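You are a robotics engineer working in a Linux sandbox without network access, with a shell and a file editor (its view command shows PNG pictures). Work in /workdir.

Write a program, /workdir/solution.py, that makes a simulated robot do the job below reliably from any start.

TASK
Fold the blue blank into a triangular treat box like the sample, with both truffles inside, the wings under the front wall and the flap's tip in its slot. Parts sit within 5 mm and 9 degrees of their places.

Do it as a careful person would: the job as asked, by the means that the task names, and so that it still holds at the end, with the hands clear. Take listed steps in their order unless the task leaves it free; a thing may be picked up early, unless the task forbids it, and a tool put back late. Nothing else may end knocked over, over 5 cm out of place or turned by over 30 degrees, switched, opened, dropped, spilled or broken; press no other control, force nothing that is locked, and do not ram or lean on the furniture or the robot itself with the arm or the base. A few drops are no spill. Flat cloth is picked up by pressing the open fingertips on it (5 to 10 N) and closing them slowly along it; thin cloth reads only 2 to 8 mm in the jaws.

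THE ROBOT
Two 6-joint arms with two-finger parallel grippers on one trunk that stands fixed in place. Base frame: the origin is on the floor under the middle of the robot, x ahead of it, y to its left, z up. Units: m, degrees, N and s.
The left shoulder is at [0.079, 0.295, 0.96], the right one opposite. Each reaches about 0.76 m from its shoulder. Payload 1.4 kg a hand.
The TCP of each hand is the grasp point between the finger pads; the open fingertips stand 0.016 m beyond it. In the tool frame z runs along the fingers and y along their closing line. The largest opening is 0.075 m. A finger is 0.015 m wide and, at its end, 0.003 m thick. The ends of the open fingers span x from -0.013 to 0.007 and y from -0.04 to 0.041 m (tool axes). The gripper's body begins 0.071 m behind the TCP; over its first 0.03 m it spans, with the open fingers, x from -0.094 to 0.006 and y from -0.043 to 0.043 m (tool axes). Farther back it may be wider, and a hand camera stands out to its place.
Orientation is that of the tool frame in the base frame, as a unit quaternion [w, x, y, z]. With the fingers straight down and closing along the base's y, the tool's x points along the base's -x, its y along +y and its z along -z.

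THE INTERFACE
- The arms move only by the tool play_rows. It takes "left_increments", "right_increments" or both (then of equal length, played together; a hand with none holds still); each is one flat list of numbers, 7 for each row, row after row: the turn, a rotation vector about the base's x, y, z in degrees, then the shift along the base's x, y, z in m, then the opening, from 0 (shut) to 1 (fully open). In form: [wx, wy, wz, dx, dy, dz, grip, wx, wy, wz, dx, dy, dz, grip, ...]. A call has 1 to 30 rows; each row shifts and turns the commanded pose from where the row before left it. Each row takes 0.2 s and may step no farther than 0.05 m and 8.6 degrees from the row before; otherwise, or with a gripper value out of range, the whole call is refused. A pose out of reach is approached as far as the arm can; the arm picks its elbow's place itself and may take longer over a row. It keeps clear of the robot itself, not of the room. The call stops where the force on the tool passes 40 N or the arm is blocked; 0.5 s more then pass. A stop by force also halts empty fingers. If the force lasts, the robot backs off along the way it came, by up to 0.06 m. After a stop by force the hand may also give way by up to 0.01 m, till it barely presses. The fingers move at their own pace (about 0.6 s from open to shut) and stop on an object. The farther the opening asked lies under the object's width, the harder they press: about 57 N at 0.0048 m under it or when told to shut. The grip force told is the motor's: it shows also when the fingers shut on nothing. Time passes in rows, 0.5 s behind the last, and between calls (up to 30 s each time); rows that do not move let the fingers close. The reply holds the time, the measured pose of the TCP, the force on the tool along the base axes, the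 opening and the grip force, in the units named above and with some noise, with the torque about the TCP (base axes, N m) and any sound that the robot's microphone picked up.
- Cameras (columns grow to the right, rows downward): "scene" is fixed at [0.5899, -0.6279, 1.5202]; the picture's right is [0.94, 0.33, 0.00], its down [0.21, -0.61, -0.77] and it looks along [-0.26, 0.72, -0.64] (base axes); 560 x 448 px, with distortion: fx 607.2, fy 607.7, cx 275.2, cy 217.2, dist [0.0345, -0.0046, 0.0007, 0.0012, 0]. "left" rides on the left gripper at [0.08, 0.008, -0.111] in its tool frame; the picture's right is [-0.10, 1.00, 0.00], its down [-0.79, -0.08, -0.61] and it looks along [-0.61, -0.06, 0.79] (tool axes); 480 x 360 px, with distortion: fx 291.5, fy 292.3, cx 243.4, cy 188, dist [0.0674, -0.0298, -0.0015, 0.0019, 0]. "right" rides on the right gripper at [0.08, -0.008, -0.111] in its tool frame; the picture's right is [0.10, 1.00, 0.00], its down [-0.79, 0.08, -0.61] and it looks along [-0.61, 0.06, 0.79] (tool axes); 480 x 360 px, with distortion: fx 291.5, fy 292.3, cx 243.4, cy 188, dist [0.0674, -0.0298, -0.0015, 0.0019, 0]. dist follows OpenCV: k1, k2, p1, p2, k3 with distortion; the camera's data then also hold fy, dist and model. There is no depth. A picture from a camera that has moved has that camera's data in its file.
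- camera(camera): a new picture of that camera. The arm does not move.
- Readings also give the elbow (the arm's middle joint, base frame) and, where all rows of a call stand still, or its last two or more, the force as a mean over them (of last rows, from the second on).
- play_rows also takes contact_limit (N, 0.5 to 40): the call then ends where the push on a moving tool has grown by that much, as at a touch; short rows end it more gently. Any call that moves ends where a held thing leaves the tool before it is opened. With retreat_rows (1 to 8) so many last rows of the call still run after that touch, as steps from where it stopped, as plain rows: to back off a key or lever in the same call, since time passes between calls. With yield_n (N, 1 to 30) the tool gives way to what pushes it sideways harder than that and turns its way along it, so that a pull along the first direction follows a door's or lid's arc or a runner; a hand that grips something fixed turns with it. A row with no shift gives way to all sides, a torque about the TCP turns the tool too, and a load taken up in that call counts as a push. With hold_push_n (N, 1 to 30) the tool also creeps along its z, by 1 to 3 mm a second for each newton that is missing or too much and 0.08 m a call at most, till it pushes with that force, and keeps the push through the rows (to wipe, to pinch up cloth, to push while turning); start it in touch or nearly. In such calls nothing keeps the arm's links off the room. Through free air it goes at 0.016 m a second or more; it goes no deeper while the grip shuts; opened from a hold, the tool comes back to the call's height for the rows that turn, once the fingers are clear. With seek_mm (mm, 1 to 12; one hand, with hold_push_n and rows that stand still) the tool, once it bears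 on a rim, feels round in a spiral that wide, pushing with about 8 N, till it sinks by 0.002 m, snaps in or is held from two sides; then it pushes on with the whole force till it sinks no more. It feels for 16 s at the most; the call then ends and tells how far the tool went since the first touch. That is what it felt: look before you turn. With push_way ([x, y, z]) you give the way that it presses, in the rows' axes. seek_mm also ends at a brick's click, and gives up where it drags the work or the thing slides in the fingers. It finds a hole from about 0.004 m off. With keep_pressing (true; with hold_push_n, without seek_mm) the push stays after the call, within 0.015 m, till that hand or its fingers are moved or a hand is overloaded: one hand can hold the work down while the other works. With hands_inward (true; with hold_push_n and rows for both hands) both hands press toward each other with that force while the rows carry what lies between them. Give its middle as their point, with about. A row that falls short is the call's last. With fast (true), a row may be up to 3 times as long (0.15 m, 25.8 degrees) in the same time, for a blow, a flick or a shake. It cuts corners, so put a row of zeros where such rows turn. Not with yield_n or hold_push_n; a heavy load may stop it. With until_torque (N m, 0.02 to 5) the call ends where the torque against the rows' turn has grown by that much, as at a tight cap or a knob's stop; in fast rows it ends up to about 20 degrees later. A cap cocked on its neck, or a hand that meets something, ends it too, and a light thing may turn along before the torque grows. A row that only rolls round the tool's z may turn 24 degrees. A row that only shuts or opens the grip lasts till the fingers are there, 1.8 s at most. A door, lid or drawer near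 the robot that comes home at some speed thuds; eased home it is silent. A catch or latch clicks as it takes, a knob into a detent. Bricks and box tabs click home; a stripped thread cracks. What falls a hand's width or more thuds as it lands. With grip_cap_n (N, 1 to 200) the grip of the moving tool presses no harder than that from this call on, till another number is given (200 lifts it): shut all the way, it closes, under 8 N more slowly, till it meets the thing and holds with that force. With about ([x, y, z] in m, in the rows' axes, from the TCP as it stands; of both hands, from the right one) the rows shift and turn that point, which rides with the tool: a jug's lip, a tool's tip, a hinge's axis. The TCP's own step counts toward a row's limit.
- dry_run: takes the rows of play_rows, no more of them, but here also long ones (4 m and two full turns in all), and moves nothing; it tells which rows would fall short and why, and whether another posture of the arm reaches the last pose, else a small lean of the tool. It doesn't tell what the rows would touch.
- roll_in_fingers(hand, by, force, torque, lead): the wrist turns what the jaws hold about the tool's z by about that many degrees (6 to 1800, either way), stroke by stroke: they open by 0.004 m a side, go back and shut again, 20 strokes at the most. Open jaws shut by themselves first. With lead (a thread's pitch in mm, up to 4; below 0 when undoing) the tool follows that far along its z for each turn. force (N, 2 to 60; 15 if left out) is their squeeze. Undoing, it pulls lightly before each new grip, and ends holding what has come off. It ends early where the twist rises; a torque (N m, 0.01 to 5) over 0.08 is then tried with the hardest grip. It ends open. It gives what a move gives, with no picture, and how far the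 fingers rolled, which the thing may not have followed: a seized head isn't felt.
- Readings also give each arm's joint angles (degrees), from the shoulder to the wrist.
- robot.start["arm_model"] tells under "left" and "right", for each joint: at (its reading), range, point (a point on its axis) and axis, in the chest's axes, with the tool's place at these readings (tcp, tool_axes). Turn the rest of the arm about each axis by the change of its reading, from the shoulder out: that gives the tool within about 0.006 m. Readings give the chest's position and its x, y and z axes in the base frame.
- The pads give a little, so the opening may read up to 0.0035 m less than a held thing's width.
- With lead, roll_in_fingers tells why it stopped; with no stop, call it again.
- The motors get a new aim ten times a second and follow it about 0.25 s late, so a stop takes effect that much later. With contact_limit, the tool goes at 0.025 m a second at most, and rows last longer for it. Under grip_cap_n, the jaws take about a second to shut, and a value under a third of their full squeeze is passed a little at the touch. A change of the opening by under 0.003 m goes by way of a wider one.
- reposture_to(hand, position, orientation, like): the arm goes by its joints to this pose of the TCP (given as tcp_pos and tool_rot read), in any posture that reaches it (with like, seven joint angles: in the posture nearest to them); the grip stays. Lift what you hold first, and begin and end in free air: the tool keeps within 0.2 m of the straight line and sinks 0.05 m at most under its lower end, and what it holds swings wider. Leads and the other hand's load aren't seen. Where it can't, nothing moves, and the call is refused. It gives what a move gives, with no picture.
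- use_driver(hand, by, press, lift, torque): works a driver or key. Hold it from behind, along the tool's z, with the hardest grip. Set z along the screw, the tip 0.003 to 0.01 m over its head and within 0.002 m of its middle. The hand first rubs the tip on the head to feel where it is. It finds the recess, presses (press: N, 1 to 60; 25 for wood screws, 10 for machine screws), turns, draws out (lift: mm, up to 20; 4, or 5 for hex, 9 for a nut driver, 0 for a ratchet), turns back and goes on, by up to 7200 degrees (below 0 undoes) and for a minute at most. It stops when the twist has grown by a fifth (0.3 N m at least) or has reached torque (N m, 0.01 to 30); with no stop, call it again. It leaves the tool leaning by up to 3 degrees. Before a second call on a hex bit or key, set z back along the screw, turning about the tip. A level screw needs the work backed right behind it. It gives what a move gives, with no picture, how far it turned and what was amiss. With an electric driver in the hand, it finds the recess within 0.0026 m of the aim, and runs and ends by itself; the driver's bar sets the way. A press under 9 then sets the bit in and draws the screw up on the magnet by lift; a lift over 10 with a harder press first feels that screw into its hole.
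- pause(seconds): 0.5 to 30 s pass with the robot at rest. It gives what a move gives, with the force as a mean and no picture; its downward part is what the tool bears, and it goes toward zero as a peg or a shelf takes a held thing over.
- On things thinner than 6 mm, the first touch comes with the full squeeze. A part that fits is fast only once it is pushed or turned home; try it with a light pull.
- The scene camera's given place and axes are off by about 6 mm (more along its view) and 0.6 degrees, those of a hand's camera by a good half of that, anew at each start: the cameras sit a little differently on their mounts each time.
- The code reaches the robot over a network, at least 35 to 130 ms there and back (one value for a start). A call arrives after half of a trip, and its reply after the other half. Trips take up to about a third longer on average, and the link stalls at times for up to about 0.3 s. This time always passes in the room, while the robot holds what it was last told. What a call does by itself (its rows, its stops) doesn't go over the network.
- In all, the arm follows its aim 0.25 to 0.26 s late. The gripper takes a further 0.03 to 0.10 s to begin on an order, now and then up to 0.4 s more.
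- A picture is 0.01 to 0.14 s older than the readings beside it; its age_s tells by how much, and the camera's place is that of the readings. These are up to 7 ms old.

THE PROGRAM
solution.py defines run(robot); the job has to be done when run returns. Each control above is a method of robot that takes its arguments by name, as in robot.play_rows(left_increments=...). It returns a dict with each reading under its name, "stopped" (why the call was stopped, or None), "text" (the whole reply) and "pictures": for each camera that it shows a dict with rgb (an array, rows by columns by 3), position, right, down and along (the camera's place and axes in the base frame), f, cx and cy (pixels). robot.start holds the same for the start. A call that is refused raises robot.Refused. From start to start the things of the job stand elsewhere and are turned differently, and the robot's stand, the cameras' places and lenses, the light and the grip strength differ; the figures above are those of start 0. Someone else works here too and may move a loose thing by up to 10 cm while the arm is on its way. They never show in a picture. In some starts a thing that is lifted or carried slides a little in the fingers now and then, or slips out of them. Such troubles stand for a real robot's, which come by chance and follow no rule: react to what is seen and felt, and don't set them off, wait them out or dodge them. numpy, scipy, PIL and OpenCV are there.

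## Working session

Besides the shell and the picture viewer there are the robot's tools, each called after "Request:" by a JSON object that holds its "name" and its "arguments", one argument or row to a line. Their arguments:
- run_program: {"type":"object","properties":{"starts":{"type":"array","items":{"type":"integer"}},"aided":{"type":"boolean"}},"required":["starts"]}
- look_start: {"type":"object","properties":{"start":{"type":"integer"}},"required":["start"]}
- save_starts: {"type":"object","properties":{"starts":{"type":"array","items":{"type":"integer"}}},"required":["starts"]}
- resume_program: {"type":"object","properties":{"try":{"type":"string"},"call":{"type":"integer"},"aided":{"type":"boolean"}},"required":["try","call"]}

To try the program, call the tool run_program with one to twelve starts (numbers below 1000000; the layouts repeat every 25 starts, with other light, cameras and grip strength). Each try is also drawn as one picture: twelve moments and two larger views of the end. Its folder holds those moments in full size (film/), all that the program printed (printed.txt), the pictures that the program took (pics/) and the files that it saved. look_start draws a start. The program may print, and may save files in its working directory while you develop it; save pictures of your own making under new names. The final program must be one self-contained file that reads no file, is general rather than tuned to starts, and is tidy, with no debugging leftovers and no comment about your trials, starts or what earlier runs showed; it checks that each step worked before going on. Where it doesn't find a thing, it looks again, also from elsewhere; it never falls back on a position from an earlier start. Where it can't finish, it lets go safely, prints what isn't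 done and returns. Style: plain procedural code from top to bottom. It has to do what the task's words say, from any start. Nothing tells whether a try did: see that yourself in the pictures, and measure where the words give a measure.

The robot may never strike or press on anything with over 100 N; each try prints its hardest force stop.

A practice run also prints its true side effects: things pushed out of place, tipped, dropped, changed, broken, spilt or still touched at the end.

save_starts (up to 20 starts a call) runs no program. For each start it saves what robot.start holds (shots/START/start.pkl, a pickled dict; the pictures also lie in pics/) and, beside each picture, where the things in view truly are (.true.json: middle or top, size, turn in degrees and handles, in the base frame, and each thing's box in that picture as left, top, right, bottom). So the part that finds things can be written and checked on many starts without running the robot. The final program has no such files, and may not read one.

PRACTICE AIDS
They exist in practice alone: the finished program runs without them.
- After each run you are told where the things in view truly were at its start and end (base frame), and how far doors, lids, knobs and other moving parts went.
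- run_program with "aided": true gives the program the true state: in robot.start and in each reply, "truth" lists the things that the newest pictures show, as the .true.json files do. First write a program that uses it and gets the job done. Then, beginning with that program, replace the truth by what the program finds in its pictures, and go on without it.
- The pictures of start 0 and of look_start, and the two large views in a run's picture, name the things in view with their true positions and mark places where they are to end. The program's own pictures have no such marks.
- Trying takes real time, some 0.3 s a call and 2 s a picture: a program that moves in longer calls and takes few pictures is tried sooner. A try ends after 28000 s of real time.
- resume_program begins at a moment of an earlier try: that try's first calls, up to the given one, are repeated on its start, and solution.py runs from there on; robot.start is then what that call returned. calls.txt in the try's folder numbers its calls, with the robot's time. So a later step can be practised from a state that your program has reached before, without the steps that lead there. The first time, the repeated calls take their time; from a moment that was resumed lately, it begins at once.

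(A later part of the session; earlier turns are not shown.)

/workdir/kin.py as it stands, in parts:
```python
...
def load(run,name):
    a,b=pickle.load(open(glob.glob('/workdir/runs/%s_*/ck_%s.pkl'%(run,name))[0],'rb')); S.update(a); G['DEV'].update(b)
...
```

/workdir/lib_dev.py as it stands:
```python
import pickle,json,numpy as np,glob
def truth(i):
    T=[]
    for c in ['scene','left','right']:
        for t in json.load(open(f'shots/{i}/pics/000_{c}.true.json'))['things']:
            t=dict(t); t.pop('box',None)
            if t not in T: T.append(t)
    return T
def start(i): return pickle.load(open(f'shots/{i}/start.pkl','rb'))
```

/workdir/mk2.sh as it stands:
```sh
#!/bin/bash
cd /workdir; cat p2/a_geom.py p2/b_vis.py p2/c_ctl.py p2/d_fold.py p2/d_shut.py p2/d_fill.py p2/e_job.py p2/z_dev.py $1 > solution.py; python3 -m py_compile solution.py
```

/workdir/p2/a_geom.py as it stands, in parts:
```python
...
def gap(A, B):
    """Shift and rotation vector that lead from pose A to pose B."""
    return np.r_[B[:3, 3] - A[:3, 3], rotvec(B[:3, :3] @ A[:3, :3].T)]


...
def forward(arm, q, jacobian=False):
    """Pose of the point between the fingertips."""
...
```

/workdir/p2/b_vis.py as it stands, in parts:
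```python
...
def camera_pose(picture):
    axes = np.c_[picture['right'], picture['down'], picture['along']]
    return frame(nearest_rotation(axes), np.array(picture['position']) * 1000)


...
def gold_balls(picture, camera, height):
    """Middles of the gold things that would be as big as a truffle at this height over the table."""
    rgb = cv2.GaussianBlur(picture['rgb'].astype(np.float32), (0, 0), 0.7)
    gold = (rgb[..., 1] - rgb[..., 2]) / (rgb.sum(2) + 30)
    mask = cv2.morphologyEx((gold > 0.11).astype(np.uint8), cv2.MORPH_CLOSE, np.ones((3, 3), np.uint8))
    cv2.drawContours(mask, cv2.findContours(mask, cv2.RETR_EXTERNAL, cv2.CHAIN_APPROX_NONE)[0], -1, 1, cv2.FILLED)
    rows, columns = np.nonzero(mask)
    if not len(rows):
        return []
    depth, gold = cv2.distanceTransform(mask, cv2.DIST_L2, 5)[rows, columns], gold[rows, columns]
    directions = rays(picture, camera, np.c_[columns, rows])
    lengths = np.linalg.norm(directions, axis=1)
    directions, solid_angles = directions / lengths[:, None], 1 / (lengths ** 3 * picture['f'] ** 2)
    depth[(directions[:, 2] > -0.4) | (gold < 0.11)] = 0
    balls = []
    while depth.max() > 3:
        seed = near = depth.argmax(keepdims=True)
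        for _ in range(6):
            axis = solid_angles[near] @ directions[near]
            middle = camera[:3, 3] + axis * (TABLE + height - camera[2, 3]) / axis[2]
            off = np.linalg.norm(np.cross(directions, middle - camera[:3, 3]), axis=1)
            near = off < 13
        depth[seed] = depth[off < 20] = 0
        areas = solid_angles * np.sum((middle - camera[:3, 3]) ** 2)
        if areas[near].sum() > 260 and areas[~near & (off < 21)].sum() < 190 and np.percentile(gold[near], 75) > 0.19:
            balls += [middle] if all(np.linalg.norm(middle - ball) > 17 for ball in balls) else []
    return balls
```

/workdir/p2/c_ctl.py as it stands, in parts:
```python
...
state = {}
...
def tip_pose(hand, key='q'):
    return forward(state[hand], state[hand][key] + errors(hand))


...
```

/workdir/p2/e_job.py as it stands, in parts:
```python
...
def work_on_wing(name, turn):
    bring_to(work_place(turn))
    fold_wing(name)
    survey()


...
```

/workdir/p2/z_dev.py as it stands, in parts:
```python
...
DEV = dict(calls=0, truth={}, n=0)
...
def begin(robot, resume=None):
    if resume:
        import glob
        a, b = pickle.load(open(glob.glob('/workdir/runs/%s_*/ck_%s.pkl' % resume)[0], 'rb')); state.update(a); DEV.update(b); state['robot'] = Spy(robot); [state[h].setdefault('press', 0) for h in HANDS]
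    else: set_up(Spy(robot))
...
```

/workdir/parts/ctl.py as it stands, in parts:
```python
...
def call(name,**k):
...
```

```bash
cd /workdir; sed -i 's/np.percentile(gold\[near\], 75) > 0.19/np.percentile(gold[near], 75) > 0.15/' p2/b_vis.py; cat > gb3.py <<'E'
import sys,pickle,glob,json,os,gzip,numpy as np,cv2
exec(open('p2/a_geom.py').read()+open('p2/b_vis.py').read()+open('p2/c_ctl.py').read())
from lib_dev import *
np.set_printoptions(precision=0,suppress=True)
n=0
for i in sorted(map(int,os.listdir('shots'))):
    s=start(i); T=[np.array(t['centre'])*1000 for t in truth(i) if t['name']=='gold truffle']
    for c in ('right','left'):
        p=s['pictures'][c]
        for b in gold_balls(p,camera_pose(p),14):
            n+=1
            if not T or min(np.linalg.norm(b-t) for t in T)>50: print(i,c,b)
print(n)
for f in sorted(glob.glob('runs/070*/look_*.pkl'))[::2]:
    hand,before,pic,tr=pickle.load(gzip.open(f)); state.update(before); p=pic[hand]
    T=[np.array(t['centre'])*1000 for k,t in tr.items() if k.startswith('gold')]
    for b in gold_balls(p,tip_pose(hand)@state[hand]['mount'],14):
        if not T or min(np.linalg.norm(b-t) for t in T)>50: print(f,hand,b)
E
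python gb3.py | head -30; for s in 1 2 4; do echo == $s; cut -c1-150 runs/070_start$s/printed.txt | grep -v '^  [a-z]' | grep -E 'False|ERR|STOP|: |CHECK|=|x2' | cut -c1-130; done
```

```text
1 right [ 435. -573.  764.]
6 right [ 498. -471.  764.]
6 right [ 548. -482.  764.]
19 left [ 460. -173.  764.]
19 left [ 467. -129.  764.]
26 right [ 439. -572.  764.]
28 right [ 462. -576.  764.]
29 right [ 430. -179.  764.]
29 right [ 364. -561.  764.]
92
== 1
CHECKPOINT found 9
   STOP 42 stopped in row 2 (left hand): the held thing left the tool; the comman 0.049 0.0
folding the ends: the arm was stopped in row 2 (left hand): the held thing left the tool; the commanded pose is now the measured o
Ll 47 True 166/167 b1.8  j [-1.4 -1.1 -0.4] [485  66  51] T 492 69 51 Lend=24 
Ll 64 True 146/148 b1.7  j [-2.  -1.5 -1.2] [483  70  51] T 493 73 51 Rend=25 
Ll 81 True 133/133 b2.4  j [3.9 6.4 1. ] [484  64  51] T 496 69 51 Lend=75 
Ll 98 True 135/136 b2.1  j [-5.5 -1.4 -0.6] [487  68  51] T 498 73 51 Rend=76 Rwing=-0 
Ll 112 True 124/126 b1.1  j [-3.4 -1.  -1.3] [488  70  51] T 497 73 51 Lend=85 
   STOP 121 stopped in row 12 (left hand): the force on the tool passed its limit  0.0371 0.1
folding the ends: the arm was stopped in row 12 (left hand): the force on the tool passed its limit at 40 N (the readings are from
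Ll 126 True 134/137 b1.1  j [33.1 -5.7 -0.8] [463  49  50] T 471 51 49 Rend=80 
Ll 155 True 119/120 b1.0  j [ 6.6  2.2 -1.7] [491  84  54] T 500 87 54 Rend=92 Rwing=-1 
Ll 169 True 109/110 b1.3  j [-3.3 -0.5 -0.5] [492  87  54] T 500 87 54 Lend=92 Lwing=-1 
CHECKPOINT ends 169
Ll 197 True 133/136 b2.0  j [-1.8  0.9 -1. ] [493  91 121] T 500 91 120 Rend=92 Rwing=82 
folding the left wing: the fingers missed the left end
Ll 244 True 135/139 b1.9  j [-0.3 -0.2 -0.7] [490  79   0] T 499 75 0 Lend=91 Lwing=83 
CHECKPOINT wings 244
Ll 276 True 164/164 b1.8  j [0.3 5.6 1.4] [474  75 -26] T 483 69 -26 back=22 flap=1 Lend=91 
Ll 299 True 83/85 b3.0  j [4.1 5.2 0.9] [467  72 -26] T 474 66 -27 tip=68 
Ll 314 True 59/62 b1.7  j [ 0.4 -3.9 -2.2] [469  74 -26] T 476 71 -27 tip=99 
CHECKPOINT tip 315
Ll 332 True 135/135 b2.2  j [ 1.3  2.3 -0.8] [464  75 -28] T 474 72 -27 front=29 Lend=92 
CHECKPOINT front 332
Lr 335 False   j [0. 0. 0.] [464  75 -28] T 474 72 -27  
Ll 364 True 186/187 b2.7  j [-0.1 -2.9 -0.2] [466  77 -27] T 475 73 -27 back=54 flap=-5 tip=98 
CHECKPOINT back 364
Lr 416 True 127/145 b1.1 x2 j [ 0.3 -1.6  0.1] [466  77 -27] T 478 75 -27  
CHECKPOINT filled 429
   !! 460 heard: click
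Ll 467 True 62/65 b1.7  j [-5.3 -9.3 -0.9] [474  82 -30] T 488 79 -30  ERR front-17 flap+7
== 2
CHECKPOINT found 9
Ll 87 True 155/155 b1.9  j [ 0.7 -2.1 -0.7] [489 171  52] T 494 169 53 Lend=12 
Ll 104 True 158/159 b1.5 x2 j [ 0.5 -1.7 -0.8] [487 172  53] T 492 171 53  
Ll 136 True 152/153 b2.4  j [0.9 2.6 0.7] [488 170  52] T 494 171 52 Lend=74 
Ll 151 True 152/154 b2.1  j [-2.5 -3.9 -0.2] [486 174  51] T 491 174 51 Rend=76 
Ll 164 True 131/132 b1.0  j [-2.5 -1.1 -1. ] [486 176  52] T 490 174 51 Lend=84 
Ll 176 True 140/140 b0.9  j [ 4.6  1.4 -1.7] [484 171  51] T 488 172 51 Rend=84 
Ll 190 True 108/109 b1.0  j [-3.1 -1.  -1.1] [485 174  52] T 488 172 51 Lend=92 
Ll 204 True 120/120 b1.0  j [ 6.5  1.5 -1.4] [482 169  52] T 486 168 51 Rend=92 
CHECKPOINT ends 204
Ll 233 True 132/133 b1.9  j [-8.1 -0.3 -0.7] [480 172 123] T 485 170 122 Rend=92 Rwing=79 
Ll 264 True 132/133 b2.0  j [ 0.8 -1.1 -1.1] [487 160  18] T 494 157 18 Lend=92 Lwing=82 
CHECKPOINT wings 264
Ll 293 True 160/163 b1.7  j [-2.4 -3.   0.2] [483 153 -19] T 491 149 -19 back=24 Lend=92 
Ll 316 True 91/93 b3.0  j [ 2.1 -0.7  0.5] [482 154 -19] T 487 150 -19 tip=67 
Ll 331 True 94/95 b1.5 x2 j [-1.3  1.2 -0.9] [480 154 -19] T 486 150 -19 tip=67 
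Ll 343 True 88/88 b1.4  j [-1.6 -2.  -0.6] [479 157 -20] T 486 152 -20 tip=96 
CHECKPOINT tip 344
Ll 358 True 165/165 b1.8  j [-0.  -0.4  0.1] [479 158 -21] T 486 154 -21 front=31 Lend=92 
CHECKPOINT front 358
Lr 361 False   j [0. 0. 0.] [479 158 -21] T 486 154 -21  
Ll 393 True 193/194 b2.9  j [ 3.3 -0.7 -0.1] [482 163 -19] T 485 154 -21 back=53 flap=-1 tip=96 
CHECKPOINT back 393
putting the truffles in: no truffle is to be seen
putting the truffles in: no truffle is to be seen
putting the truffles in: no truffle is to be seen
putting the truffles in: no truffle is to be seen
    insist('putting the truffles in', lambda: len(state['inside']) >= 2, fill, 6, 'right')
<run_path>.Trouble: putting the truffles in
== 4
CHECKPOINT found 9
Ll 41 True 166/166 b1.7  j [-2.7 -4.8 -1.1] [501  50  54] T 493 49 54 Lend=24 
Ll 57 True 153/153 b1.5  j [-1.7 -0.2 -0.3] [501  53  53] T 494 50 54 Rend=25 
Ll 72 True 146/147 b2.4  j [ 3.4 -1.5  0.2] [498  51  53] T 490 50 54 Lend=75 
Ll 88 True 146/148 b2.1  j [-3.3 -3.3 -0.3] [497  55  53] T 490 54 53 Rend=76 
Ll 102 True 144/146 b1.1  j [-3.6  1.3 -0.3] [500  56  53] T 491 54 53 Lend=85 
Ll 116 True 143/144 b0.9  j [ 2.7  0.1 -0.2] [500  54  53] T 491 55 53 Rend=83 
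Ll 126 True 136/137 b1.0  j [-5.7  0.5  0.4] [502  58  53] T 493 57 53 Lend=93 Lwing=-1 
Ll 140 True 121/125 b1.1  j [ 5.3  1.4 -0.2] [501  54  53] T 493 55 53 Rend=92 
CHECKPOINT ends 140
Ll 170 True 147/147 b1.9  j [ 0.4  0.3 -0.3] [489  98 117] T 481 96 116 Rend=93 Rwing=82 
Ll 202 True 141/141 b1.9  j [-1.4  1.7 -0.7] [493  85  -1] T 486 82 -1 Lend=94 Lwing=83 
CHECKPOINT wings 202
Ll 231 True 139/139 b1.7  j [-0.4 -1.6  0.3] [477  90 -19] T 472 89 -18 back=24 Lend=94 
Ll 252 True 103/103 b2.9  j [ 6.  -0.9  0.1] [474  91 -18] T 468 87 -18 flap=5 tip=58 
Ll 267 True 80/81 b1.5  j [-1.4 -2.3 -0.8] [474  94 -19] T 468 90 -18 tip=93 
CHECKPOINT tip 268
Ll 282 True 149/149 b2.0  j [-0.8  0.7  0. ] [473  94 -27] T 468 92 -26 front=31 Lend=94 
CHECKPOINT front 282
Ll 313 True 194/195 b2.4  j [ 1.1 -4.  -0.2] [474  91 -27] T 470 93 -26 back=53 flap=-2 tip=93 
CHECKPOINT back 313
Lr 333 True 183/197 b1.4 x2 j [-0.3 -1.1 -0.2] [474  91 -27] T 470 93 -26  
CHECKPOINT filled 374
   STOP 404 stopped in row 4 (left hand): the held thing left the tool; the comman 0.0271 0.0
   !! 404 heard: click
shutting the box: the arm was stopped in row 4 (left hand): the held thing left the tool; the commanded pose is now the measured o
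Ll 411 True 67/85 b1.8 x2 j [ -5.1 -13.6  -0.3] [484  99 -30] T 481 100 -29 front=120 flap=121 Rwing=89 Lwing=88 ERR front-22 flap
<run_path>.Trouble: shutting the box
```

```bash
cd /workdir; sed -i 's/np.percentile(gold\[near\], 75) > 0.15/np.percentile(gold[near], 75) > 0.16/' p2/b_vis.py; for s in 0 2; do echo == $s; cut -c1-125 runs/070_start$s/printed.txt | awk '/^Ll 1[0-9][0-9]/{exit} {print}' | grep -E '^  [a-z]|STOP'; done; echo == 1;  cut -c1-125 runs/070_start1/printed.txt | awk '/^Ll 14[0-9]/{exit} {print}' | grep -E '^  [a-z]|STOP'
```

```text
== 0
  down -0.5 -0.19 27 w 64.7 f 0.1 F [ 0.  -0.2 21.4] tip [30.8 -4.1 -3.5] 
  caught 28 w 55.8 f 5.6 F [-0.4 -0.2 21.7] tip [30.9 -4.3 -3.5] 
  leaned 30 w 47.6 f 0.1 F [-3.   0.3 21.1] tip [11.3 -3.7 14.6] T 489 180 52 
  down -0.5 0.28 42 w 63.8 f 0.1 F [ 0.6 -2.7 22.3] tip [31.2 -5.3 -5.1] 
  caught 43 w 55.1 f 6.7 F [ 1.2 -1.4 21.3] tip [30.6 -4.9 -4.6] 
  leaned 45 w 47.9 f 0.1 F [-4.6  0.1 20.9] tip [11.4 -3.7 14.3] T 487 177 52 
  down -0.5 0.26 57 w 63.8 f 0.0 F [-0.8 -0.7 23.3] tip [31.7 -4.  -3.7] 
  caught 58 w 54.7 f 4.5 F [ 0.3 -0.8 22.3] tip [31.8 -4.9 -4.4] 
  leaned 60 w 47.4 f 0.1 F [-3.  -0.9 20.5] tip [12.8 -3.5 14.7] T 484 174 53 
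  down -0.5 0.01 72 w 63.8 f 0.1 F [ 1.6 -1.2 21.5] tip [31.2 -2.9 -3.5] 
  caught 73 w 56.8 f 7.1 F [-0.1  0.6 21.2] tip [31.1 -3.  -3.4] 
  leaned 75 w 52.6 f 10.1 F [-5.4 -1.2 20.9] tip [14.8 -3.2 17.8] T 482 172 54 Lend=57
  down -0.5 0.59 87 w 64.7 f 0.0 F [-0.7  0.8 19.5] tip [25.8 -2.1 -4.4] 
  down -0.9 0.30 88 w 64.8 f 0.2 F [-2.6  0.7 14.5] tip [28.1  0.1 -3.4] 
  down -1.2 0.14 89 w 64.8 f 0.1 F [-2.4  0.3 17.2] tip [27.3 -0.9 -4. ] 
  caught 90 w 59.3 f 5.7 F [-3.  -0.1 17. ] tip [27.4 -0.6 -3.9] 
  leaned 92 w 53.5 f 11.0 F [ 1.   1.6 20.5] tip [12.1 -1.8 16.5] T 481 176 54 Rend=54
   STOP 93 stopped in row 2 (left hand): the held thing left the tool; the comman 0.0455 0.2
== 2
  down -0.5 0.16 32 w 64.7 f 0.1 F [-2.4  1.9 22.1] tip [30.  -1.6 -2.6] 
  caught 33 w 52.0 f 0.1 F [-1.8 -1.1 21.6] tip [33.6 -2.4 -2.7] 
  leaned 35 w 47.7 f 0.0 F [-6.1 -1.  20.5] tip [17.4 -2.5 15.8] T 501 168 52 
  down -0.5 0.71 47 w 63.8 f 0.0 F [ 0.  -2.8 22.2] tip [30.7 -6.3 -4.2] 
  down -1.0 0.13 48 w 64.0 f 0.0 F [ 2.8 -1.8 16.4] tip [30.7 -4.1 -2.1] 
  caught 49 w 58.1 f 4.2 F [ 1.3 -0.6 15.4] tip [30.5 -4.4 -2. ] 
  leaned 51 w 48.4 f 0.0 F [-4.3 -0.6 19.3] tip [11.9 -4.5 15.1] T 498 171 52 
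  down -0.5 0.79 63 w 63.8 f 0.1 F [-4.6  0.6 20.7] tip [29.3 -4.1 -3.3] 
  down -1.1 0.10 64 w 64.0 f 0.0 F [-0.3  0.4 14.3] tip [30.8 -3.5 -2. ] 
  caught 65 w 59.0 f 4.3 F [-0.5  0.5 13.1] tip [30.9 -3.7 -1.9] 
  leaned 67 w 48.4 f 0.1 F [-4.6 -1.4 21. ] tip [12.1 -4.6 14.6] T 497 170 53 
  down -0.5 0.57 79 w 63.8 f 0.1 F [-1.1 -1.4 23.1] tip [28.9 -2.2 -3.5] 
  down -0.9 0.18 80 w 64.0 f 0.0 F [ 3.7 -1.2 17.6] tip [29.9 -1.9 -1.9] 
  caught 81 w 58.2 f 5.3 F [ 3.4 -0.9 15.5] tip [30.2 -1.9 -1.8] 
  leaned 83 w 51.3 f 0.0 F [-6.7 -2.  21.9] tip [13.7 -2.7 16. ] T 496 170 53 front=1 Lend=10
  down -0.5 0.81 95 w 64.4 f 0.1 F [ 3.9  0.5 21.5] tip [26.   1.3 -4.7] 
  down -1.1 -0.45 96 w 64.5 f 0.0 F [-4.8  0.2 20.2] tip [29.1  1.9 -3.9] 
  down -0.8 0.30 97 w 64.5 f 0.0 F [ 5.7 -0.4 15.9] tip [27.2  0.5 -2.7] 
  caught 98 w 50.1 f 2.5 F [-0.6  1.2 14.6] tip [27.4  0.7 -2.4] 
  leaned 100 w 48.1 f 0.1 F [-0.7 -0.3 23.1] tip [14.2  1.8 14.9] T 494 171 52 
== 1
  down -0.5 -0.64 22 w 63.9 f 0.0 F [ 1.2 -0.5 21.7] tip [29.6 -1.  -2.9] 
  down -0.0 0.06 23 w 63.9 f 0.1 F [-0.8  0.3 16.7] tip [29.6 -0.6 -1.8] 
  caught 24 w 50.0 f 7.2 F [ 0.5 -1.2 15.7] tip [32.  -1.3 -1.4] 
  leaned 26 w 47.6 f 0.0 F [-2.4 -0.7 21.9] tip [15.2  0.2 15.3] T 494 66 51 
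  down -0.5 0.04 38 w 63.9 f 0.1 F [-0.5 -0.2 20.9] tip [29.8 -1.  -3.4] 
  caught 39 w 58.8 f 5.2 F [-0.5 -0.4 20.9] tip [30.2 -0.9 -3.3] 
  leaned 41 w 53.0 f 10.8 F [-6.3 -1.4 21.1] tip [15.5 -0.7 17.2] T 492 66 52 Lend=55
   STOP 42 stopped in row 2 (left hand): the held thing left the tool; the comman 0.049 0.0
  down -0.5 0.35 55 w 63.9 f 0.1 F [ 3.4 -1.  23.4] tip [27.9 -1.5 -6.1] 
  down -0.8 0.49 56 w 63.9 f 0.0 F [-0.2  0.5 16.6] tip [27.8 -3.2 -3.1] 
  down -1.1 0.16 57 w 63.9 f 0.0 F [-2.5  0.5 17.1] tip [29.1 -2.5 -4.1] 
  caught 58 w 52.7 f 8.8 F [-4.9  1.5 17.6] tip [30.1 -2.6 -4.3] 
  leaned 60 w 52.7 f 7.9 F [ 0.4 -1.  24.5] tip [14.3 -1.9 17.2] T 494 71 51 Rend=56
  around 72 w 21.8 f 0.0 F [ 0.4 -1.9 -2. ] tip [42.7  2.5 15.4] T 493 72 52 
  pinched 74 w 0.3 f 59.9 F [ 3.  -6.7 -0.8] tip [21.7  3.5 34.8] T 496 79 53 Lend=49
  folded 76 w 0.3 f 58.9 F [-10.    1.4   3. ] tip [-39.5   2.6  27.3] T 497 77 51 front=1 Lend=141
  around 89 w 21.8 f 0.1 F [ 9.   0.7 -1.9] tip [40.8 -0.3 11.4] T 496 68 52 Rend=23
  pinched 91 w 0.7 f 59.3 F [10.7  1.4 -0.5] tip [29.4 -4.2 33.6] T 499 72 49 t1 Rend=52 Rwing=-2
  folded 93 w 0.7 f 59.1 F [-0.5 -1.3  3.1] tip [-37.1  -7.   24.9] T 499 59 53 Rend=142
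  pinned 56 reach 160 106 w 74.8 f 0.1 F [-1.8 -1.2 13. ] tip [-18.4   3.6   0.1] 
  scooped 108 w 29.6 f 0.0 F [-3.  -1.1 10.1] tip [-38.2   4.    4.4] T 496 70 51 Lend=148
  pinned 56 reach 160 120 w 74.8 f 0.2 F [-1.4  1.4 12.5] tip [-20.7   2.6  -0.2] 
   STOP 121 stopped in row 12 (left hand): the force on the tool passed its limit  0.0371 0.1
  around 134 w 14.3 f 0.0 F [-1.5  1.3 -0.7] tip [ 4.  -9.6 31.8] T 471 51 49 
  pinched 136 w 0.3 f 56.6 F [-1.   0.7 -0.2] tip [ 4.  -9.7 31.9] T 470 49 49 
```

```bash
cd /workdir; grep -h -E '^  (caught|leaned)' runs/0[3-6]*/printed.txt runs/070_start4/printed.txt | cut -c1-110 | tail -40
```

```text
  caught 16 w 47.6 f 5.4 F [ 6.7  0.1 17.2] tip [-18.   -1.2  -2.4] 
  caught 17 w 47.6 f 4.9 F [ 4.3  1.6 15.2] tip [-18.2  -1.   -2.2] 
  leaned 19 w 36.1 f 0.1 F [ 3.3  1.3 17. ] tip [-24.6  -1.    0.8] T 498 163 -24 
  caught 32 w 48.5 f 7.4 F [ 5.1  1.  15.6] tip [-17.6  -1.   -2.2] 
  caught 33 w 48.5 f 7.3 F [-2.   1.6 16.1] tip [-17.7  -0.6  -2.3] 
  leaned 35 w 36.7 f 0.0 F [ 5.6  1.4 17.1] tip [-24.6  -0.9   1. ] T 498 164 -24 
  caught 51 w 48.0 f 4.7 F [ 4.9  1.1 13.9] tip [-17.2  -2.4  -2. ] 
  caught 52 w 47.8 f 4.4 F [ 7.4  0.8 15.2] tip [-16.7  -2.1  -2. ] 
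  leaned 54 w 36.7 f 0.1 F [ 3.7  1.3 17. ] tip [-23.3  -2.    1. ] T 499 165 -23 
  caught 67 w 51.3 f 0.9 F [ 1.1  4.3 14.7] tip [-17.2  -0.5  -2.2] 
  caught 68 w 46.9 f 10.4 F [-3.4  2.2 15.4] tip [-17.3  -0.1  -2.4] 
  leaned 70 w 38.0 f 0.1 F [ 5.1  1.4 16.7] tip [-22.    0.4   1.5] T 499 166 -23 
  caught 16 w 49.0 f 10.2 F [ 5.5  1.3 17.3] tip [-18.4  -1.6  -1.5] 
  caught 17 w 40.3 f 3.9 F [3.  0.1 8.8] tip [-15.2  -0.8  -0.4] 
  leaned 19 w 36.4 f 0.1 F [ 5.2  1.4 17.8] tip [-16.6  -0.8   3. ] T 481 203 -25 
  caught 15 w 48.3 f 7.9 F [-2.1  2.2 14.2] tip [-17.6   4.1  -4. ] 
  caught 16 w 41.0 f 8.2 F [-6.6  2.6 13.2] tip [-15.3   3.7  -3.4] 
  leaned 18 w 35.7 f 0.1 F [ 6.2 -0.7 16.4] tip [-19.8   4.2  -0.1] T 539 98 -16 
  caught 32 w 48.6 f 9.2 F [ 3.1  0.3 14.9] tip [-17.7   1.   -3.9] 
  caught 33 w 39.5 f 10.7 F [ 2.2  1.  14.2] tip [-15.2   2.2  -3.7] 
  leaned 35 w 36.9 f 0.0 F [ 5.4 -0.3 16.2] tip [-18.3   2.4   0.2] T 538 97 -15 
  caught 49 w 48.6 f 7.6 F [ 2.3  0.5 15. ] tip [-18.2  -0.4  -2.9] 
  caught 50 w 48.6 f 7.5 F [-2.3  0.7 18. ] tip [-17.1  -0.   -4.2] 
  leaned 52 w 36.9 f 0.0 F [ 7. -1. 17.] tip [-24.6  -0.2  -0.2] T 538 98 -15 
  caught 65 w 50.2 f 15.3 F [ 5.5  1.1 17.1] tip [-18.    1.   -3.2] 
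  caught 66 w 50.2 f 6.1 F [ 0.5  1.8 15.4] tip [-18.2   1.4  -2.9] 
  leaned 68 w 37.2 f 0.1 F [ 6.9 -0.6 16.3] tip [-25.8   1.8  -0.1] T 539 99 -15 
  caught 217 w 58.8 f 9.9 F [-3.9  1.8 19.2] tip [25.6  1.7 -4.1] 
  caught 218 w 53.0 f 13.1 F [-0.6  2.2 18.9] tip [28.4  1.4 -3.2] 
  leaned 220 w 40.4 f 0.2 F [-0.4  2.7 19.5] tip [10.4  0.2 13.1] T 490 85 -23 Rend=92 Lend=89 Rwing=69 Lwing=
  caught 240 w 57.2 f 11.7 F [ 4.9 -0.5 15.6] tip [25.6 -3.1 -2.9] 
  caught 241 w 48.8 f 5.1 F [ 3.2 -1.4 20.4] tip [28.4 -2.2 -3.9] 
  leaned 243 w 41.2 f 0.0 F [-1.5 -1.1  2.9] tip [22.8 -3.5 12.9] T 479 79 -34 flap=17 tip=-68 Rend=92 Lend=89
  caught 284 w 46.4 f 3.5 F [ 2.   0.8 15.4] tip [13.5 -0.1 -2.3] 
  caught 285 w 46.4 f 3.3 F [-1.1  1.4 16.9] tip [13.4 -0.  -2.6] 
  leaned 287 w 32.0 f 0.0 F [-3.  -0.4 26.4] tip [-1.4 -0.6  7.8] T 470 72 -38 flap=8 tip=-21 Rend=91 Lend=89 
  caught 35 w 58.7 f 7.8 F [ 0.1 -1.9 23.1] tip [28.  -2.  -2.3] 
  leaned 37 w 52.6 f 8.8 F [-6.7 -0.7 22.1] tip [14.5  1.2 20.4] T 494 41 54 Lend=54
  caught 51 w 59.2 f 5.6 F [-3.6  1.4 21.5] tip [28.7  2.8 -2.3] 
  leaned 53 w 52.6 f 11.3 F [-2.4  2.7 21.5] tip [15.6  2.3 19.9] T 494 51 54 Rend=55
```

```bash
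cd /workdir; ls runs/070_start1/pics | grep -v json | head -30 | tr '\n' ' '; echo; sed -n '116,124p' runs/070_start1/calls.txt | cut -c1-200; grep -n -A12 '^Ll 112' runs/070_start1/printed.txt | cut -c1-220; cat show.py
```

```text
000_left.png 000_right.png 000_scene.png 003_scene.png 005_left.png 008_left.png 010_left.png 013_left.png 017_left.png 020_left.png 032_left.png 037_left.png 040_left.png 051_left.png 058_left.png 061_left.png 075_left.png 080_left.png 082_left.png 089_left.png 092_left.png 094_left.png 100_left.png 103_left.png 109_left.png 112_left.png 114_left.png 120_left.png 122_left.png 132_left.png 
116 186.9 s play_rows
117 188.1 s play_rows
118 189.2 s play_rows
119 190.4 s play_rows
120 192.1 s play_rows
121 195.0 s play_rows
122 196.2 s play_rows
123 197.7 s play_rows
124 199.3 s play_rows
40:Ll 112 True 124/126 b1.1  j [-3.4 -1.  -1.3] [488  70  51] T 497 73 51 Lend=85 
41-Ll 114 True 126/128 b1.2  j [0.8 0.  1.2] [488  70  51] T 497 73 51  
42-  pinned 56 reach 160 120 w 74.8 f 0.2 F [-1.4  1.4 12.5] tip [-20.7   2.6  -0.2] 
43-   STOP 121 stopped in row 12 (left hand): the force on the tool passed its limit  0.0371 0.1
44-folding the ends: the arm was stopped in row 12 (left hand): the force on the tool passed its limit at 40 N (the readings are from after the stop); the commanded pose is now the measured one
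45-Ll 126 True 134/137 b1.1  j [33.1 -5.7 -0.8] [463  49  50] T 471 51 49 Rend=80 
46-Ll 128 True 115/117 b2.6  j [ 2.3 -0.7 -0.3] [461  49  50] T 471 51 49  
47-  around 134 w 14.3 f 0.0 F [-1.5  1.3 -0.7] tip [ 4.  -9.6 31.8] T 471 51 49 
48-  pinched 136 w 0.3 f 56.6 F [-1.   0.7 -0.2] tip [ 4.  -9.7 31.9] T 470 49 49 
49-Ll 141 True 135/136 b2.2  j [-3.5 -4.7  1.4] [494  89  54] T 501 91 54  
50-Ll 143 True 125/129 b1.1  j [-0.6  0.3  0.3] [494  89  54] T 501 91 54  
51-  pinned 60 reach 170 149 w 74.5 f 0.0 F [-2.2  2.  13.7] tip [-25.   -0.    0.5] 
52-  scooped 151 w 31.6 f 1.2 F [ 4.1 -0.1  7.9] tip [-44.1  -1.    3.7] T 504 92 54 Rend=167 Rwing=-5
import sys,glob,cv2,numpy as np
# show.py run_prefix cols scale idx...   (idx = index into pics after the start ones; negative ok)
run=sorted(glob.glob('runs/'+(sys.argv[1] if sys.argv[1]!='-' else '')+'*'))[-1]
f=[x for x in sorted(glob.glob(run+'/pics/*.png'),key=lambda x:int(x.split('/')[-1].split('_')[0])) if '/000_' not in x]
if len(sys.argv)==2: print(run,' '.join('%d:%s'%(i,x.split('/')[-1][:-4]) for i,x in enumerate(f))); sys.exit()
cols=int(sys.argv[2]); sc=float(sys.argv[3]); idx=[]
for a in sys.argv[4:]:
    if ':' in a: idx+=list(range(len(f)))[slice(*[int(x) if x else None for x in a.split(':')])]
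    else: idx.append(int(a))
W,H=int(480*sc),int(360*sc); ims=[]
for i in idx:
    im=cv2.resize(cv2.imread(f[i]),(W,H),interpolation=cv2.INTER_CUBIC if sc>1 else cv2.INTER_AREA)
    cv2.putText(im,'%d %s'%(i,f[i].split('/')[-1][:-4]),(3,14),0,0.5,(0,255,255),1); ims.append(im)
while len(ims)%cols: ims.append(ims[0]*0)
cv2.imwrite('a.png',np.vstack([np.hstack(ims[i:i+cols]) for i in range(0,len(ims),cols)]))
```

```bash
cd /workdir; cat > tips.py <<'E'
import sys,gzip,pickle,glob,numpy as np
for d in sorted(sum([glob.glob('runs/%s*'%r) for r in sys.argv[1:]],[])):
    out=[];last=None
    for f in sorted(glob.glob(d+'/look_*.pkl')):
        hand,b,pic,T=pickle.load(gzip.open(f))
        if 'tip' in T and T['tip']['now']>20:
            v=(round(b['estimate'][18]),round(T['tip']['now']))
            if v!=last: out.append('%s:%d/%d'%(f[-7:-4],*v))
            last=v
    print(d[5:],' '.join(out[:14]))
E
python tips.py 070; grep -A8 '^Ll 316' runs/070_start2/printed.txt | cut -c1-140;  grep -E -A1 'pinned 28' runs/070_start[014]/printed.txt | cut -c1-160
```

```text
070_start0 357:68/67 358:65/67 360:67/67 372:98/100 373:95/100 375:100/100 387:100/99 414:101/99
070_start1 299:68/68 300:65/68 302:63/68 314:98/99 315:95/99 317:98/99 332:98/98 350:99/98 364:98/98 435:99/98
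070_start2 316:68/67 317:65/67 319:70/67 331:98/67 332:95/67 334:69/67 343:98/96 344:95/96 346:97/96 358:97/95 377:98/95 393:98/96 396:97/96 439:98/96
070_start4 252:68/58 253:65/58 255:58/58 267:98/93 268:95/93
Ll 316 True 91/93 b3.0  j [ 2.1 -0.7  0.5] [482 154 -19] T 487 150 -19 tip=67 
Ll 317 True 92/95 b1.0  j [ 0.1 -0.1  0.2] [481 154 -19] T 487 150 -19  
Ll 319 True 88/89 b1.5  j [ 0.4 -0.8  0.3] [481 155 -19] T 487 150 -19  
  pinned 28 reach 178 325 w 34.8 f 0.1 F [-2.2 -0.7 11.5] tip [-16.5  -0.9 -38.6] 
  scooped 327 w 23.1 f 2.8 F [-7.8  0.5  9.5] tip [-18.9  -0.2 -38.4] T 488 151 -19 t21 tip=105
Ll 331 True 94/95 b1.5 x2 j [-1.3  1.2 -0.9] [480 154 -19] T 486 150 -19 tip=67 
Ll 332 True 91/92 b1.0  j [ 0.  -0.   0.1] [479 155 -19] T 486 150 -19  
Ll 334 True 96/97 b2.3  j [ 1.7 -0.2  0.5] [479 155 -19] T 486 150 -19  
  pinned 28 reach 178 337 w 34.8 f 0.1 F [ 0.   1.2 10.9] tip [-17.1   0.3 -36.6] 
runs/070_start0/printed.txt:  pinned 28 reach 178 366 w 35.4 f 0.0 F [ 5.8 -0.2 13.1] tip [-16.9   3.5 -36. ] 
runs/070_start0/printed.txt-  scooped 368 w 20.8 f 0.1 F [-4.4 -1.7  9.3] tip [-22.6   3.3 -33.3] T 473 151 -25 t19 flap=-0 tip=172
--
runs/070_start1/printed.txt:  pinned 28 reach 178 308 w 36.0 f 0.1 F [ 1.  -0.8 12.9] tip [-17.6   0.6 -37.7] 
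runs/070_start1/printed.txt-  scooped 310 w 21.8 f 0.0 F [-6.9  0.9 11. ] tip [-23.5   0.6 -34.8] T 476 68 -27 t20 tip=172
--
runs/070_start4/printed.txt:  pinned 28 reach 178 261 w 37.0 f 0.2 F [ 1.   0.7 13. ] tip [-19.3   0.3 -40.4] 
runs/070_start4/printed.txt-  scooped 263 w 21.8 f 0.1 F [-6.4  0.  11.9] tip [-24.3  -0.2 -37.8] T 469 90 -18 t23 flap=2 tip=172
```

```bash
cd /workdir; cat > moved.py <<'E'
import sys,gzip,pickle,glob,numpy as np
for d in sorted(sum([glob.glob('runs/%s*'%r) for r in sys.argv[1:]],[])):
    last={};out=[]
    for f in sorted(glob.glob(d+'/look_*.pkl')):
        T=pickle.load(gzip.open(f))[3]
        for n,t in T.items():
            if 'centre' in t and 'now' not in t and not n.startswith(('blue box blank','gold')):
                c=np.array(t['centre'][:2])*1000
                if n in last and np.linalg.norm(c-last[n])>2.5: out.append('%s %s %s'%(f[-7:-4],n[:16],np.round(c-last[n])))
                if n not in last or np.linalg.norm(c-last[n])>2.5: last[n]=c
    print(d[5:],'; '.join(out)[:500])
E
python moved.py 070; grep -B2 -A7 'STOP 281' runs/070_start0/printed.txt | cut -c1-150; grep -E -A9 'CHECKPOINT back' runs/070_start4/printed.txt | cut -c1-150; grep -n 'truffle \[' runs/070_start4/printed.txt | cut -c1-170
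```

```text
070_start0 270 truffle dish [-7. -9.]; 375 truffle dish [-4. -8.]; 489 blue card snippe [  2. -46.]; 519 blue card snippe [-2. 46.]
070_start1 416 blue card snippe [  2. -46.]
070_start2 469 blue card snippe [-2. 46.]; 503 blue card snippe [-29. -25.]; 520 blue card snippe [29. 25.]
070_start4 362 blue card snippe [  2. -46.]
  around 278 w 14.3 f 2.8 F [-6.9 -5.2 23.1] tip [-7.3 -5.2 36.6] T 458 154 -29 Lend=105 Lwing=94
  pinched 280 w 13.0 f 55.3 F [ 1.8 -3.1 12.3] tip [-8.3 -3.5 38.9] T 458 154 -29 
   STOP 281 stopped in row 6 (left hand): the held thing left the tool; the comman 0.0 40.9
raising the back: the arm was stopped in row 6 (left hand): the held thing left the tool; the commanded pose is now the measured one
Ll 286 False 20/143 b7.6 x2 j [0. 0. 0.] [451 146 -26] T 516 236 -35 Lend=94 Lwing=84 
Ll 288 False 119/184 b7.8 x2 j [0. 0. 0.] [451 146 -26] T 516 236 -35  
Ll 290 True 164/166 b1.9  j [  10.8 -114.8    0.3] [503 239 -35] T 516 236 -35  ERR Lend-11
Ll 292 True 118/118 b3.4  j [-0.3  1.4  0.7] [504 238 -35] T 516 236 -35  ERR Lend-11
  around 298 w 14.2 f 0.2 F [0.4 1.  0.6] tip [ -2.5 -13.5  37.1] T 514 232 -31 
  pinched 300 w 0.0 f 40.9 F [-2.7  0.1 -0.2] tip [ -0.3 -15.3  36.8] T 514 232 -31 
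CHECKPOINT back 313
Lr 316 True 161/162 b3.7  j [0.8 0.7 0.3] [474  91 -27] T 470 93 -26  
   inside []
   into ((15, -8), (20, 0, -105)) -1.6045259460161105
   truffle [ 474.9 -162.4  764. ] [array([ 473.4, -163.3,  764. ])] (9, 0, 0) [array([ 479., -157.,  764.]), array([ 480., -214.,  764.])]
   truffle [ 473.4 -163.3  764. ] [array([ 471.9, -163.9,  764. ])] (9, 0, 0) [array([ 479., -157.,  764.]), array([ 480., -214.,  764.])]
  around 327 w 38.5 f 0.1 F [ 3.7  1.  -0.2] tip [ 112.7 -230.     7.9] T 470 93 -26 
  gripped 329 w 24.2 f 5.8 F [2.3 0.9 0.4] tip [ 113.3 -229.3    7.5] T 470 93 -26 
Lr 333 True 183/197 b1.4 x2 j [-0.3 -1.1 -0.2] [474  91 -27] T 470 93 -26  
  over 339 w 24.2 f 5.4 F [4.1 4.3 0.5] tip [ 8.7 -8.6 30.1] T 470 93 -26 
113:   truffle [ 474.9 -162.4  764. ] [array([ 473.4, -163.3,  764. ])] (9, 0, 0) [array([ 479., -157.,  764.]), array([ 480., -214.,  764.])]
114:   truffle [ 473.4 -163.3  764. ] [array([ 471.9, -163.9,  764. ])] (9, 0, 0) [array([ 479., -157.,  764.]), array([ 480., -214.,  764.])]
124:   truffle [ 474.6 -216.7  764. ] [array([ 471.9, -217.6,  764. ])] (9, 0, 0) [array([478.,  89., 761.]), array([ 480., -214.,  764.])]
125:   truffle [ 471.9 -217.6  764. ] [array([ 470.3, -217.7,  764. ])] (9, 0, 0) [array([478.,  89., 761.]), array([ 480., -214.,  764.])]
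```

```bash
cd /workdir; python show.py 070_start0 | tr ' ' '\n' | awk -F'[:_]' '$2>315 && $2<375' | tr '\n' ' '; python - <<'E'
import cv2
a=cv2.imread('runs/070_start0/fit_272.jpg'); cv2.imwrite('b.png',a)
E
grep -n 'camera' runs/070_start0/calls.txt | awk '$2>0' | sed -n '68,84p' | tr '\n' ';'
```

```text
70:318_left 71:320_left 72:326_left 73:329_left 74:331_left 75:333_left 76:339_left 77:341_left 78:347_left 79:349_left 80:355_left 81:357_left 82:363_left 83:365_left 84:368_left 85:370_left 86:372_left 265:265 461.3 s camera;270:270 471.9 s camera;272:272 476.3 s camera;278:278 483.8 s camera;280:280 486.0 s camera;286:286 496.4 s camera;288:288 503.9 s camera;290:290 513.0 s camera;292:292 519.5 s camera;298:298 527.2 s camera;300:300 529.6 s camera;305:305 539.0 s camera;307:307 544.1 s camera;313:313 551.7 s camera;315:315 553.8 s camera;320:320 564.4 s camera;322:322 569.0 s camera;
```

```bash
cd /workdir; cat > pic.py <<'E'
import sys,glob,cv2,numpy as np
# pic.py run cols scale call...
run=sorted(glob.glob('runs/'+sys.argv[1]+'*'))[-1]
f=[x for x in sorted(glob.glob(run+'/pics/*.png'),key=lambda x:int(x.split('/')[-1].split('_')[0])) if '/000_' not in x]
calls=[int(l.split()[0]) for l in open(run+'/calls.txt') if l.strip().endswith('camera')]
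m=dict(zip(calls[::-1],f[::-1]))
cols=int(sys.argv[2]); sc=float(sys.argv[3]); W,H=int(480*sc),int(360*sc); ims=[]
for c in map(int,sys.argv[4:]):
    im=cv2.resize(cv2.imread(m[c]),(W,H),interpolation=cv2.INTER_CUBIC if sc>1 else cv2.INTER_AREA)
    cv2.putText(im,str(c),(3,14),0,0.5,(0,255,255),1); ims.append(im)
while len(ims)%cols: ims.append(ims[0]*0)
cv2.imwrite('a.png',np.vstack([np.hstack(ims[i:i+cols]) for i in range(0,len(ims),cols)]))
E
python pic.py 070_start0 2 1.1 272 278 280 322; grep -h -E '^  (around|pinched)' runs/070*/printed.txt | awk '{ if ($4+0<15.5 && $1=="around") print }' | cut -c1-100
```

```text
  around 200 w 14.2 f 0.1 F [-4.4  1.2  1.8] tip [  0.6 -20.9  22.8] T 475 164 53 
  around 158 215 w 16.4 f 0.0 F [ 4.7 -1.3 -0.9] tip [ 9.6  1.3 -1.5] T 472 191 125 
  around 233 w 13.8 f 0.1 F [-3.2  1.9 -0.2] tip [ -8.7 -16.2  25.3] T 456 190 117 
  around 158 247 w 16.1 f 0.1 F [ 0.3 -0.2 -3. ] tip [15.6 -8.6 -0.4] T 468 171 17 
  around 263 w 14.4 f 0.0 F [-5.1  1.3  0.3] tip [ -2.7 -10.6  32.3] T 470 165 5 
  around 278 w 14.3 f 2.8 F [-6.9 -5.2 23.1] tip [-7.3 -5.2 36.6] T 458 154 -29 Lend=105 Lwing=94
  around 298 w 14.2 f 0.2 F [0.4 1.  0.6] tip [ -2.5 -13.5  37.1] T 514 232 -31 
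  around 313 w 14.0 f 0.1 F [ 3.4 -0.2  1.4] tip [ -3.3 -16.8  31.5] T 514 232 -31 
  around 325 w 13.8 f 0.1 F [-5.   1.8  0.2] tip [ -2.  -11.9  32.3] T 471 153 -25 
  around 378 w 14.4 f 0.0 F [ 0.3 -0.2  1.6] tip [ -3.4 -11.1  32.2] T 474 152 -26 
  around 394 w 14.2 f 0.0 F [-7.7  2.   0.1] tip [ -2.8 -11.8  32.9] T 479 158 -41 
  around 134 w 14.3 f 0.0 F [-1.5  1.3 -0.7] tip [ 4.  -9.6 31.8] T 471 51 49 
  around 173 w 14.3 f 0.0 F [-5.   3.7  1.1] tip [  0.1 -11.6  30.9] T 500 87 54 
  around 158 187 w 16.3 f 0.1 F [-7.6  4.   0.7] tip [16.3  9.9  1.3] T 501 87 115 
  around 205 w 13.9 f 0.0 F [ 0.9 -0.1 -1.8] tip [ -7.3 -14.8  24.6] T 509 96 124 
  around 219 w 13.9 f 0.0 F [-0.4  0.7 -0.3] tip [ -0.5 -11.2  32. ] T 510 96 124 Lend=88
  around 158 234 w 16.0 f 0.0 F [ 5.7 -2.3 -2.2] tip [ 19.5 -10.    2.6] T 500 77 8 
  around 252 w 13.9 f 0.0 F [ 6.2 -2.9 -1.7] tip [-2.1 -9.9 31.8] T 499 75 0 
  around 267 w 13.6 f 0.1 F [ 5.6 -4.6 -1.9] tip [  4.3 -10.9  27.3] T 486 77 -25 Lend=90
  around 323 w 13.6 f 0.2 F [ 7.1 -1.5 -2. ] tip [  1.4 -10.1  28. ] T 476 71 -27 
  around 208 w 14.6 f 0.0 F [-5.2  2.8  2.1] tip [ -0.9 -11.5  32.4] T 486 168 51 
  around 158 223 w 16.0 f 0.1 F [ 0.3 -0.6 -0.1] tip [16.9  9.3  0.4] T 489 162 123 
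  around 239 w 13.8 f 0.1 F [-6.3  3.3  1.3] tip [-1.1 -9.9 31.8] T 485 170 122 
  around 158 254 w 15.9 f 0.0 F [-4.1 -0.1 -0.4] tip [ 13.2 -10.8  -1.4] T 495 157 16 
  around 272 w 13.9 f 0.1 F [ 4.7 -1.3 -2.3] tip [ -3.4 -11.3  32.6] T 494 157 18 
  around 284 w 14.4 f 0.1 F [-0.1 -1.   1.5] tip [  0.2 -10.9  32. ] T 489 150 -26 
  around 349 w 14.6 f 0.0 F [1.7 1.2 1.6] tip [ -0.4 -10.6  31.6] T 486 152 -20 
  around 148 w 14.3 f 0.1 F [0.6 0.3 0.9] tip [ -1.5 -10.9  31.9] T 493 55 53 
  around 158 160 w 15.8 f 0.2 F [-1.6  0.8  1.7] tip [16.2  9.8  0.1] T 480 95 116 
  around 177 w 14.3 f 0.0 F [-4.1  2.7  1.2] tip [ -2.3 -11.7  31.7] T 481 96 116 
  around 158 192 w 16.3 f 0.0 F [ 3.4 -1.7  0.5] tip [17.2 -9.9  0.5] T 486 86 9 
  around 207 w 14.3 f 0.0 F [ 0.  -0.4  1.5] tip [ -1.4 -11.   31.5] T 486 82 -1 
  around 222 w 13.9 f 0.1 F [-1.7  1.1 -1.4] tip [ -3.5 -10.1  31. ] T 471 86 -26 
  around 273 w 14.5 f 0.0 F [ 2.2 -0.2  0.4] tip [ -1.1 -10.6  31.5] T 468 90 -18 
```

View /workdir/a.png

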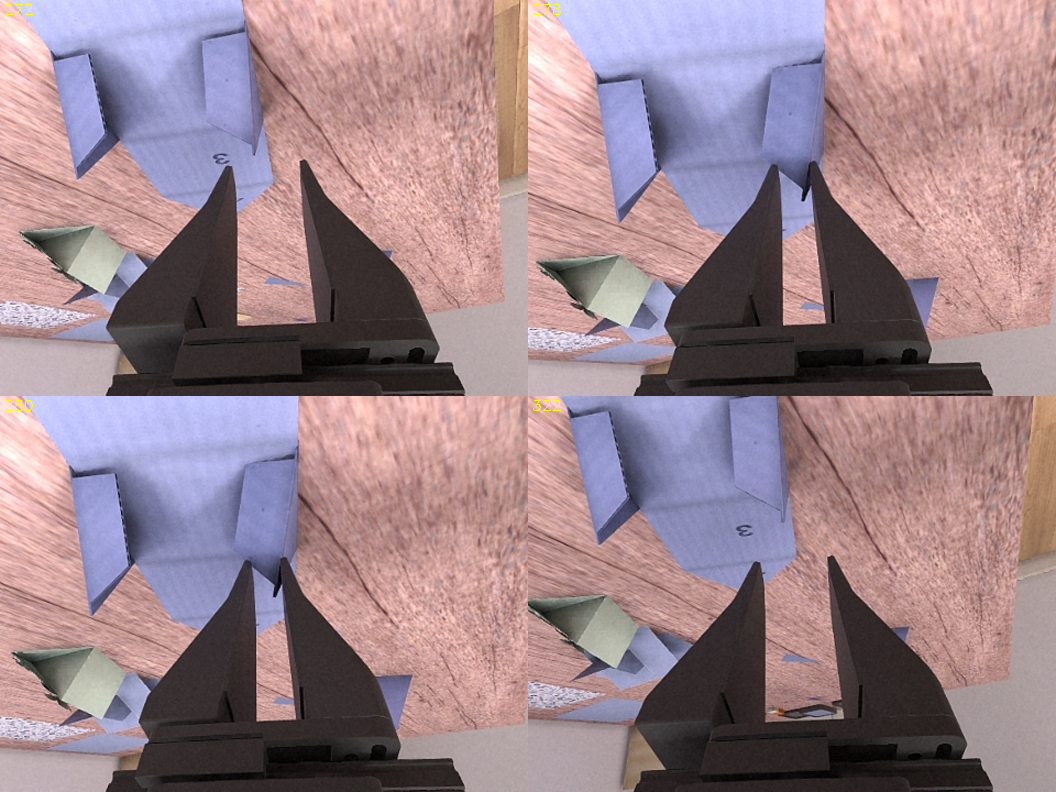

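```bash
cd /workdir; cat > e27.py <<'E'
def run(robot):
    begin(robot, ('070_start0'[:3], 'ends'))
E
sed -i "s#glob.glob('/workdir/runs/%s_\*/ck_%s.pkl' % resume)\[0\]#glob.glob('/workdir/runs/%s*/ck_%s.pkl' % resume)[0]#" p2/z_dev.py
cat > e27.py <<'E'
def run(robot):
    begin(robot, ('070_start0', 'ends'))
    global play
    _play = play
    def play(*a, **k):
        _play(*a, **k); arm = state['left']
        print(DEV['calls'], 'q', np.degrees(arm['q']), 'aim-q', np.degrees(arm['aim'] - arm['q']), 'cmd-q', np.degrees(arm['command'] - arm['q']), DEV['last']['left_joint angles'], 'd', gap(forward(arm, arm['q']), forward(arm, arm['aim']))[:3])
        t = DEV['last']['text']
        if DEV['calls'] in (195, 196): print(t[:900])
        if DEV['calls'] >= 202: raise KeyboardInterrupt
    print(np.degrees(state['left']['range']).T)
    try: work_on_wing('right wing', 143)
    except KeyboardInterrupt: pass
E
./mk2.sh e27.py
```

```text
(no output)
```

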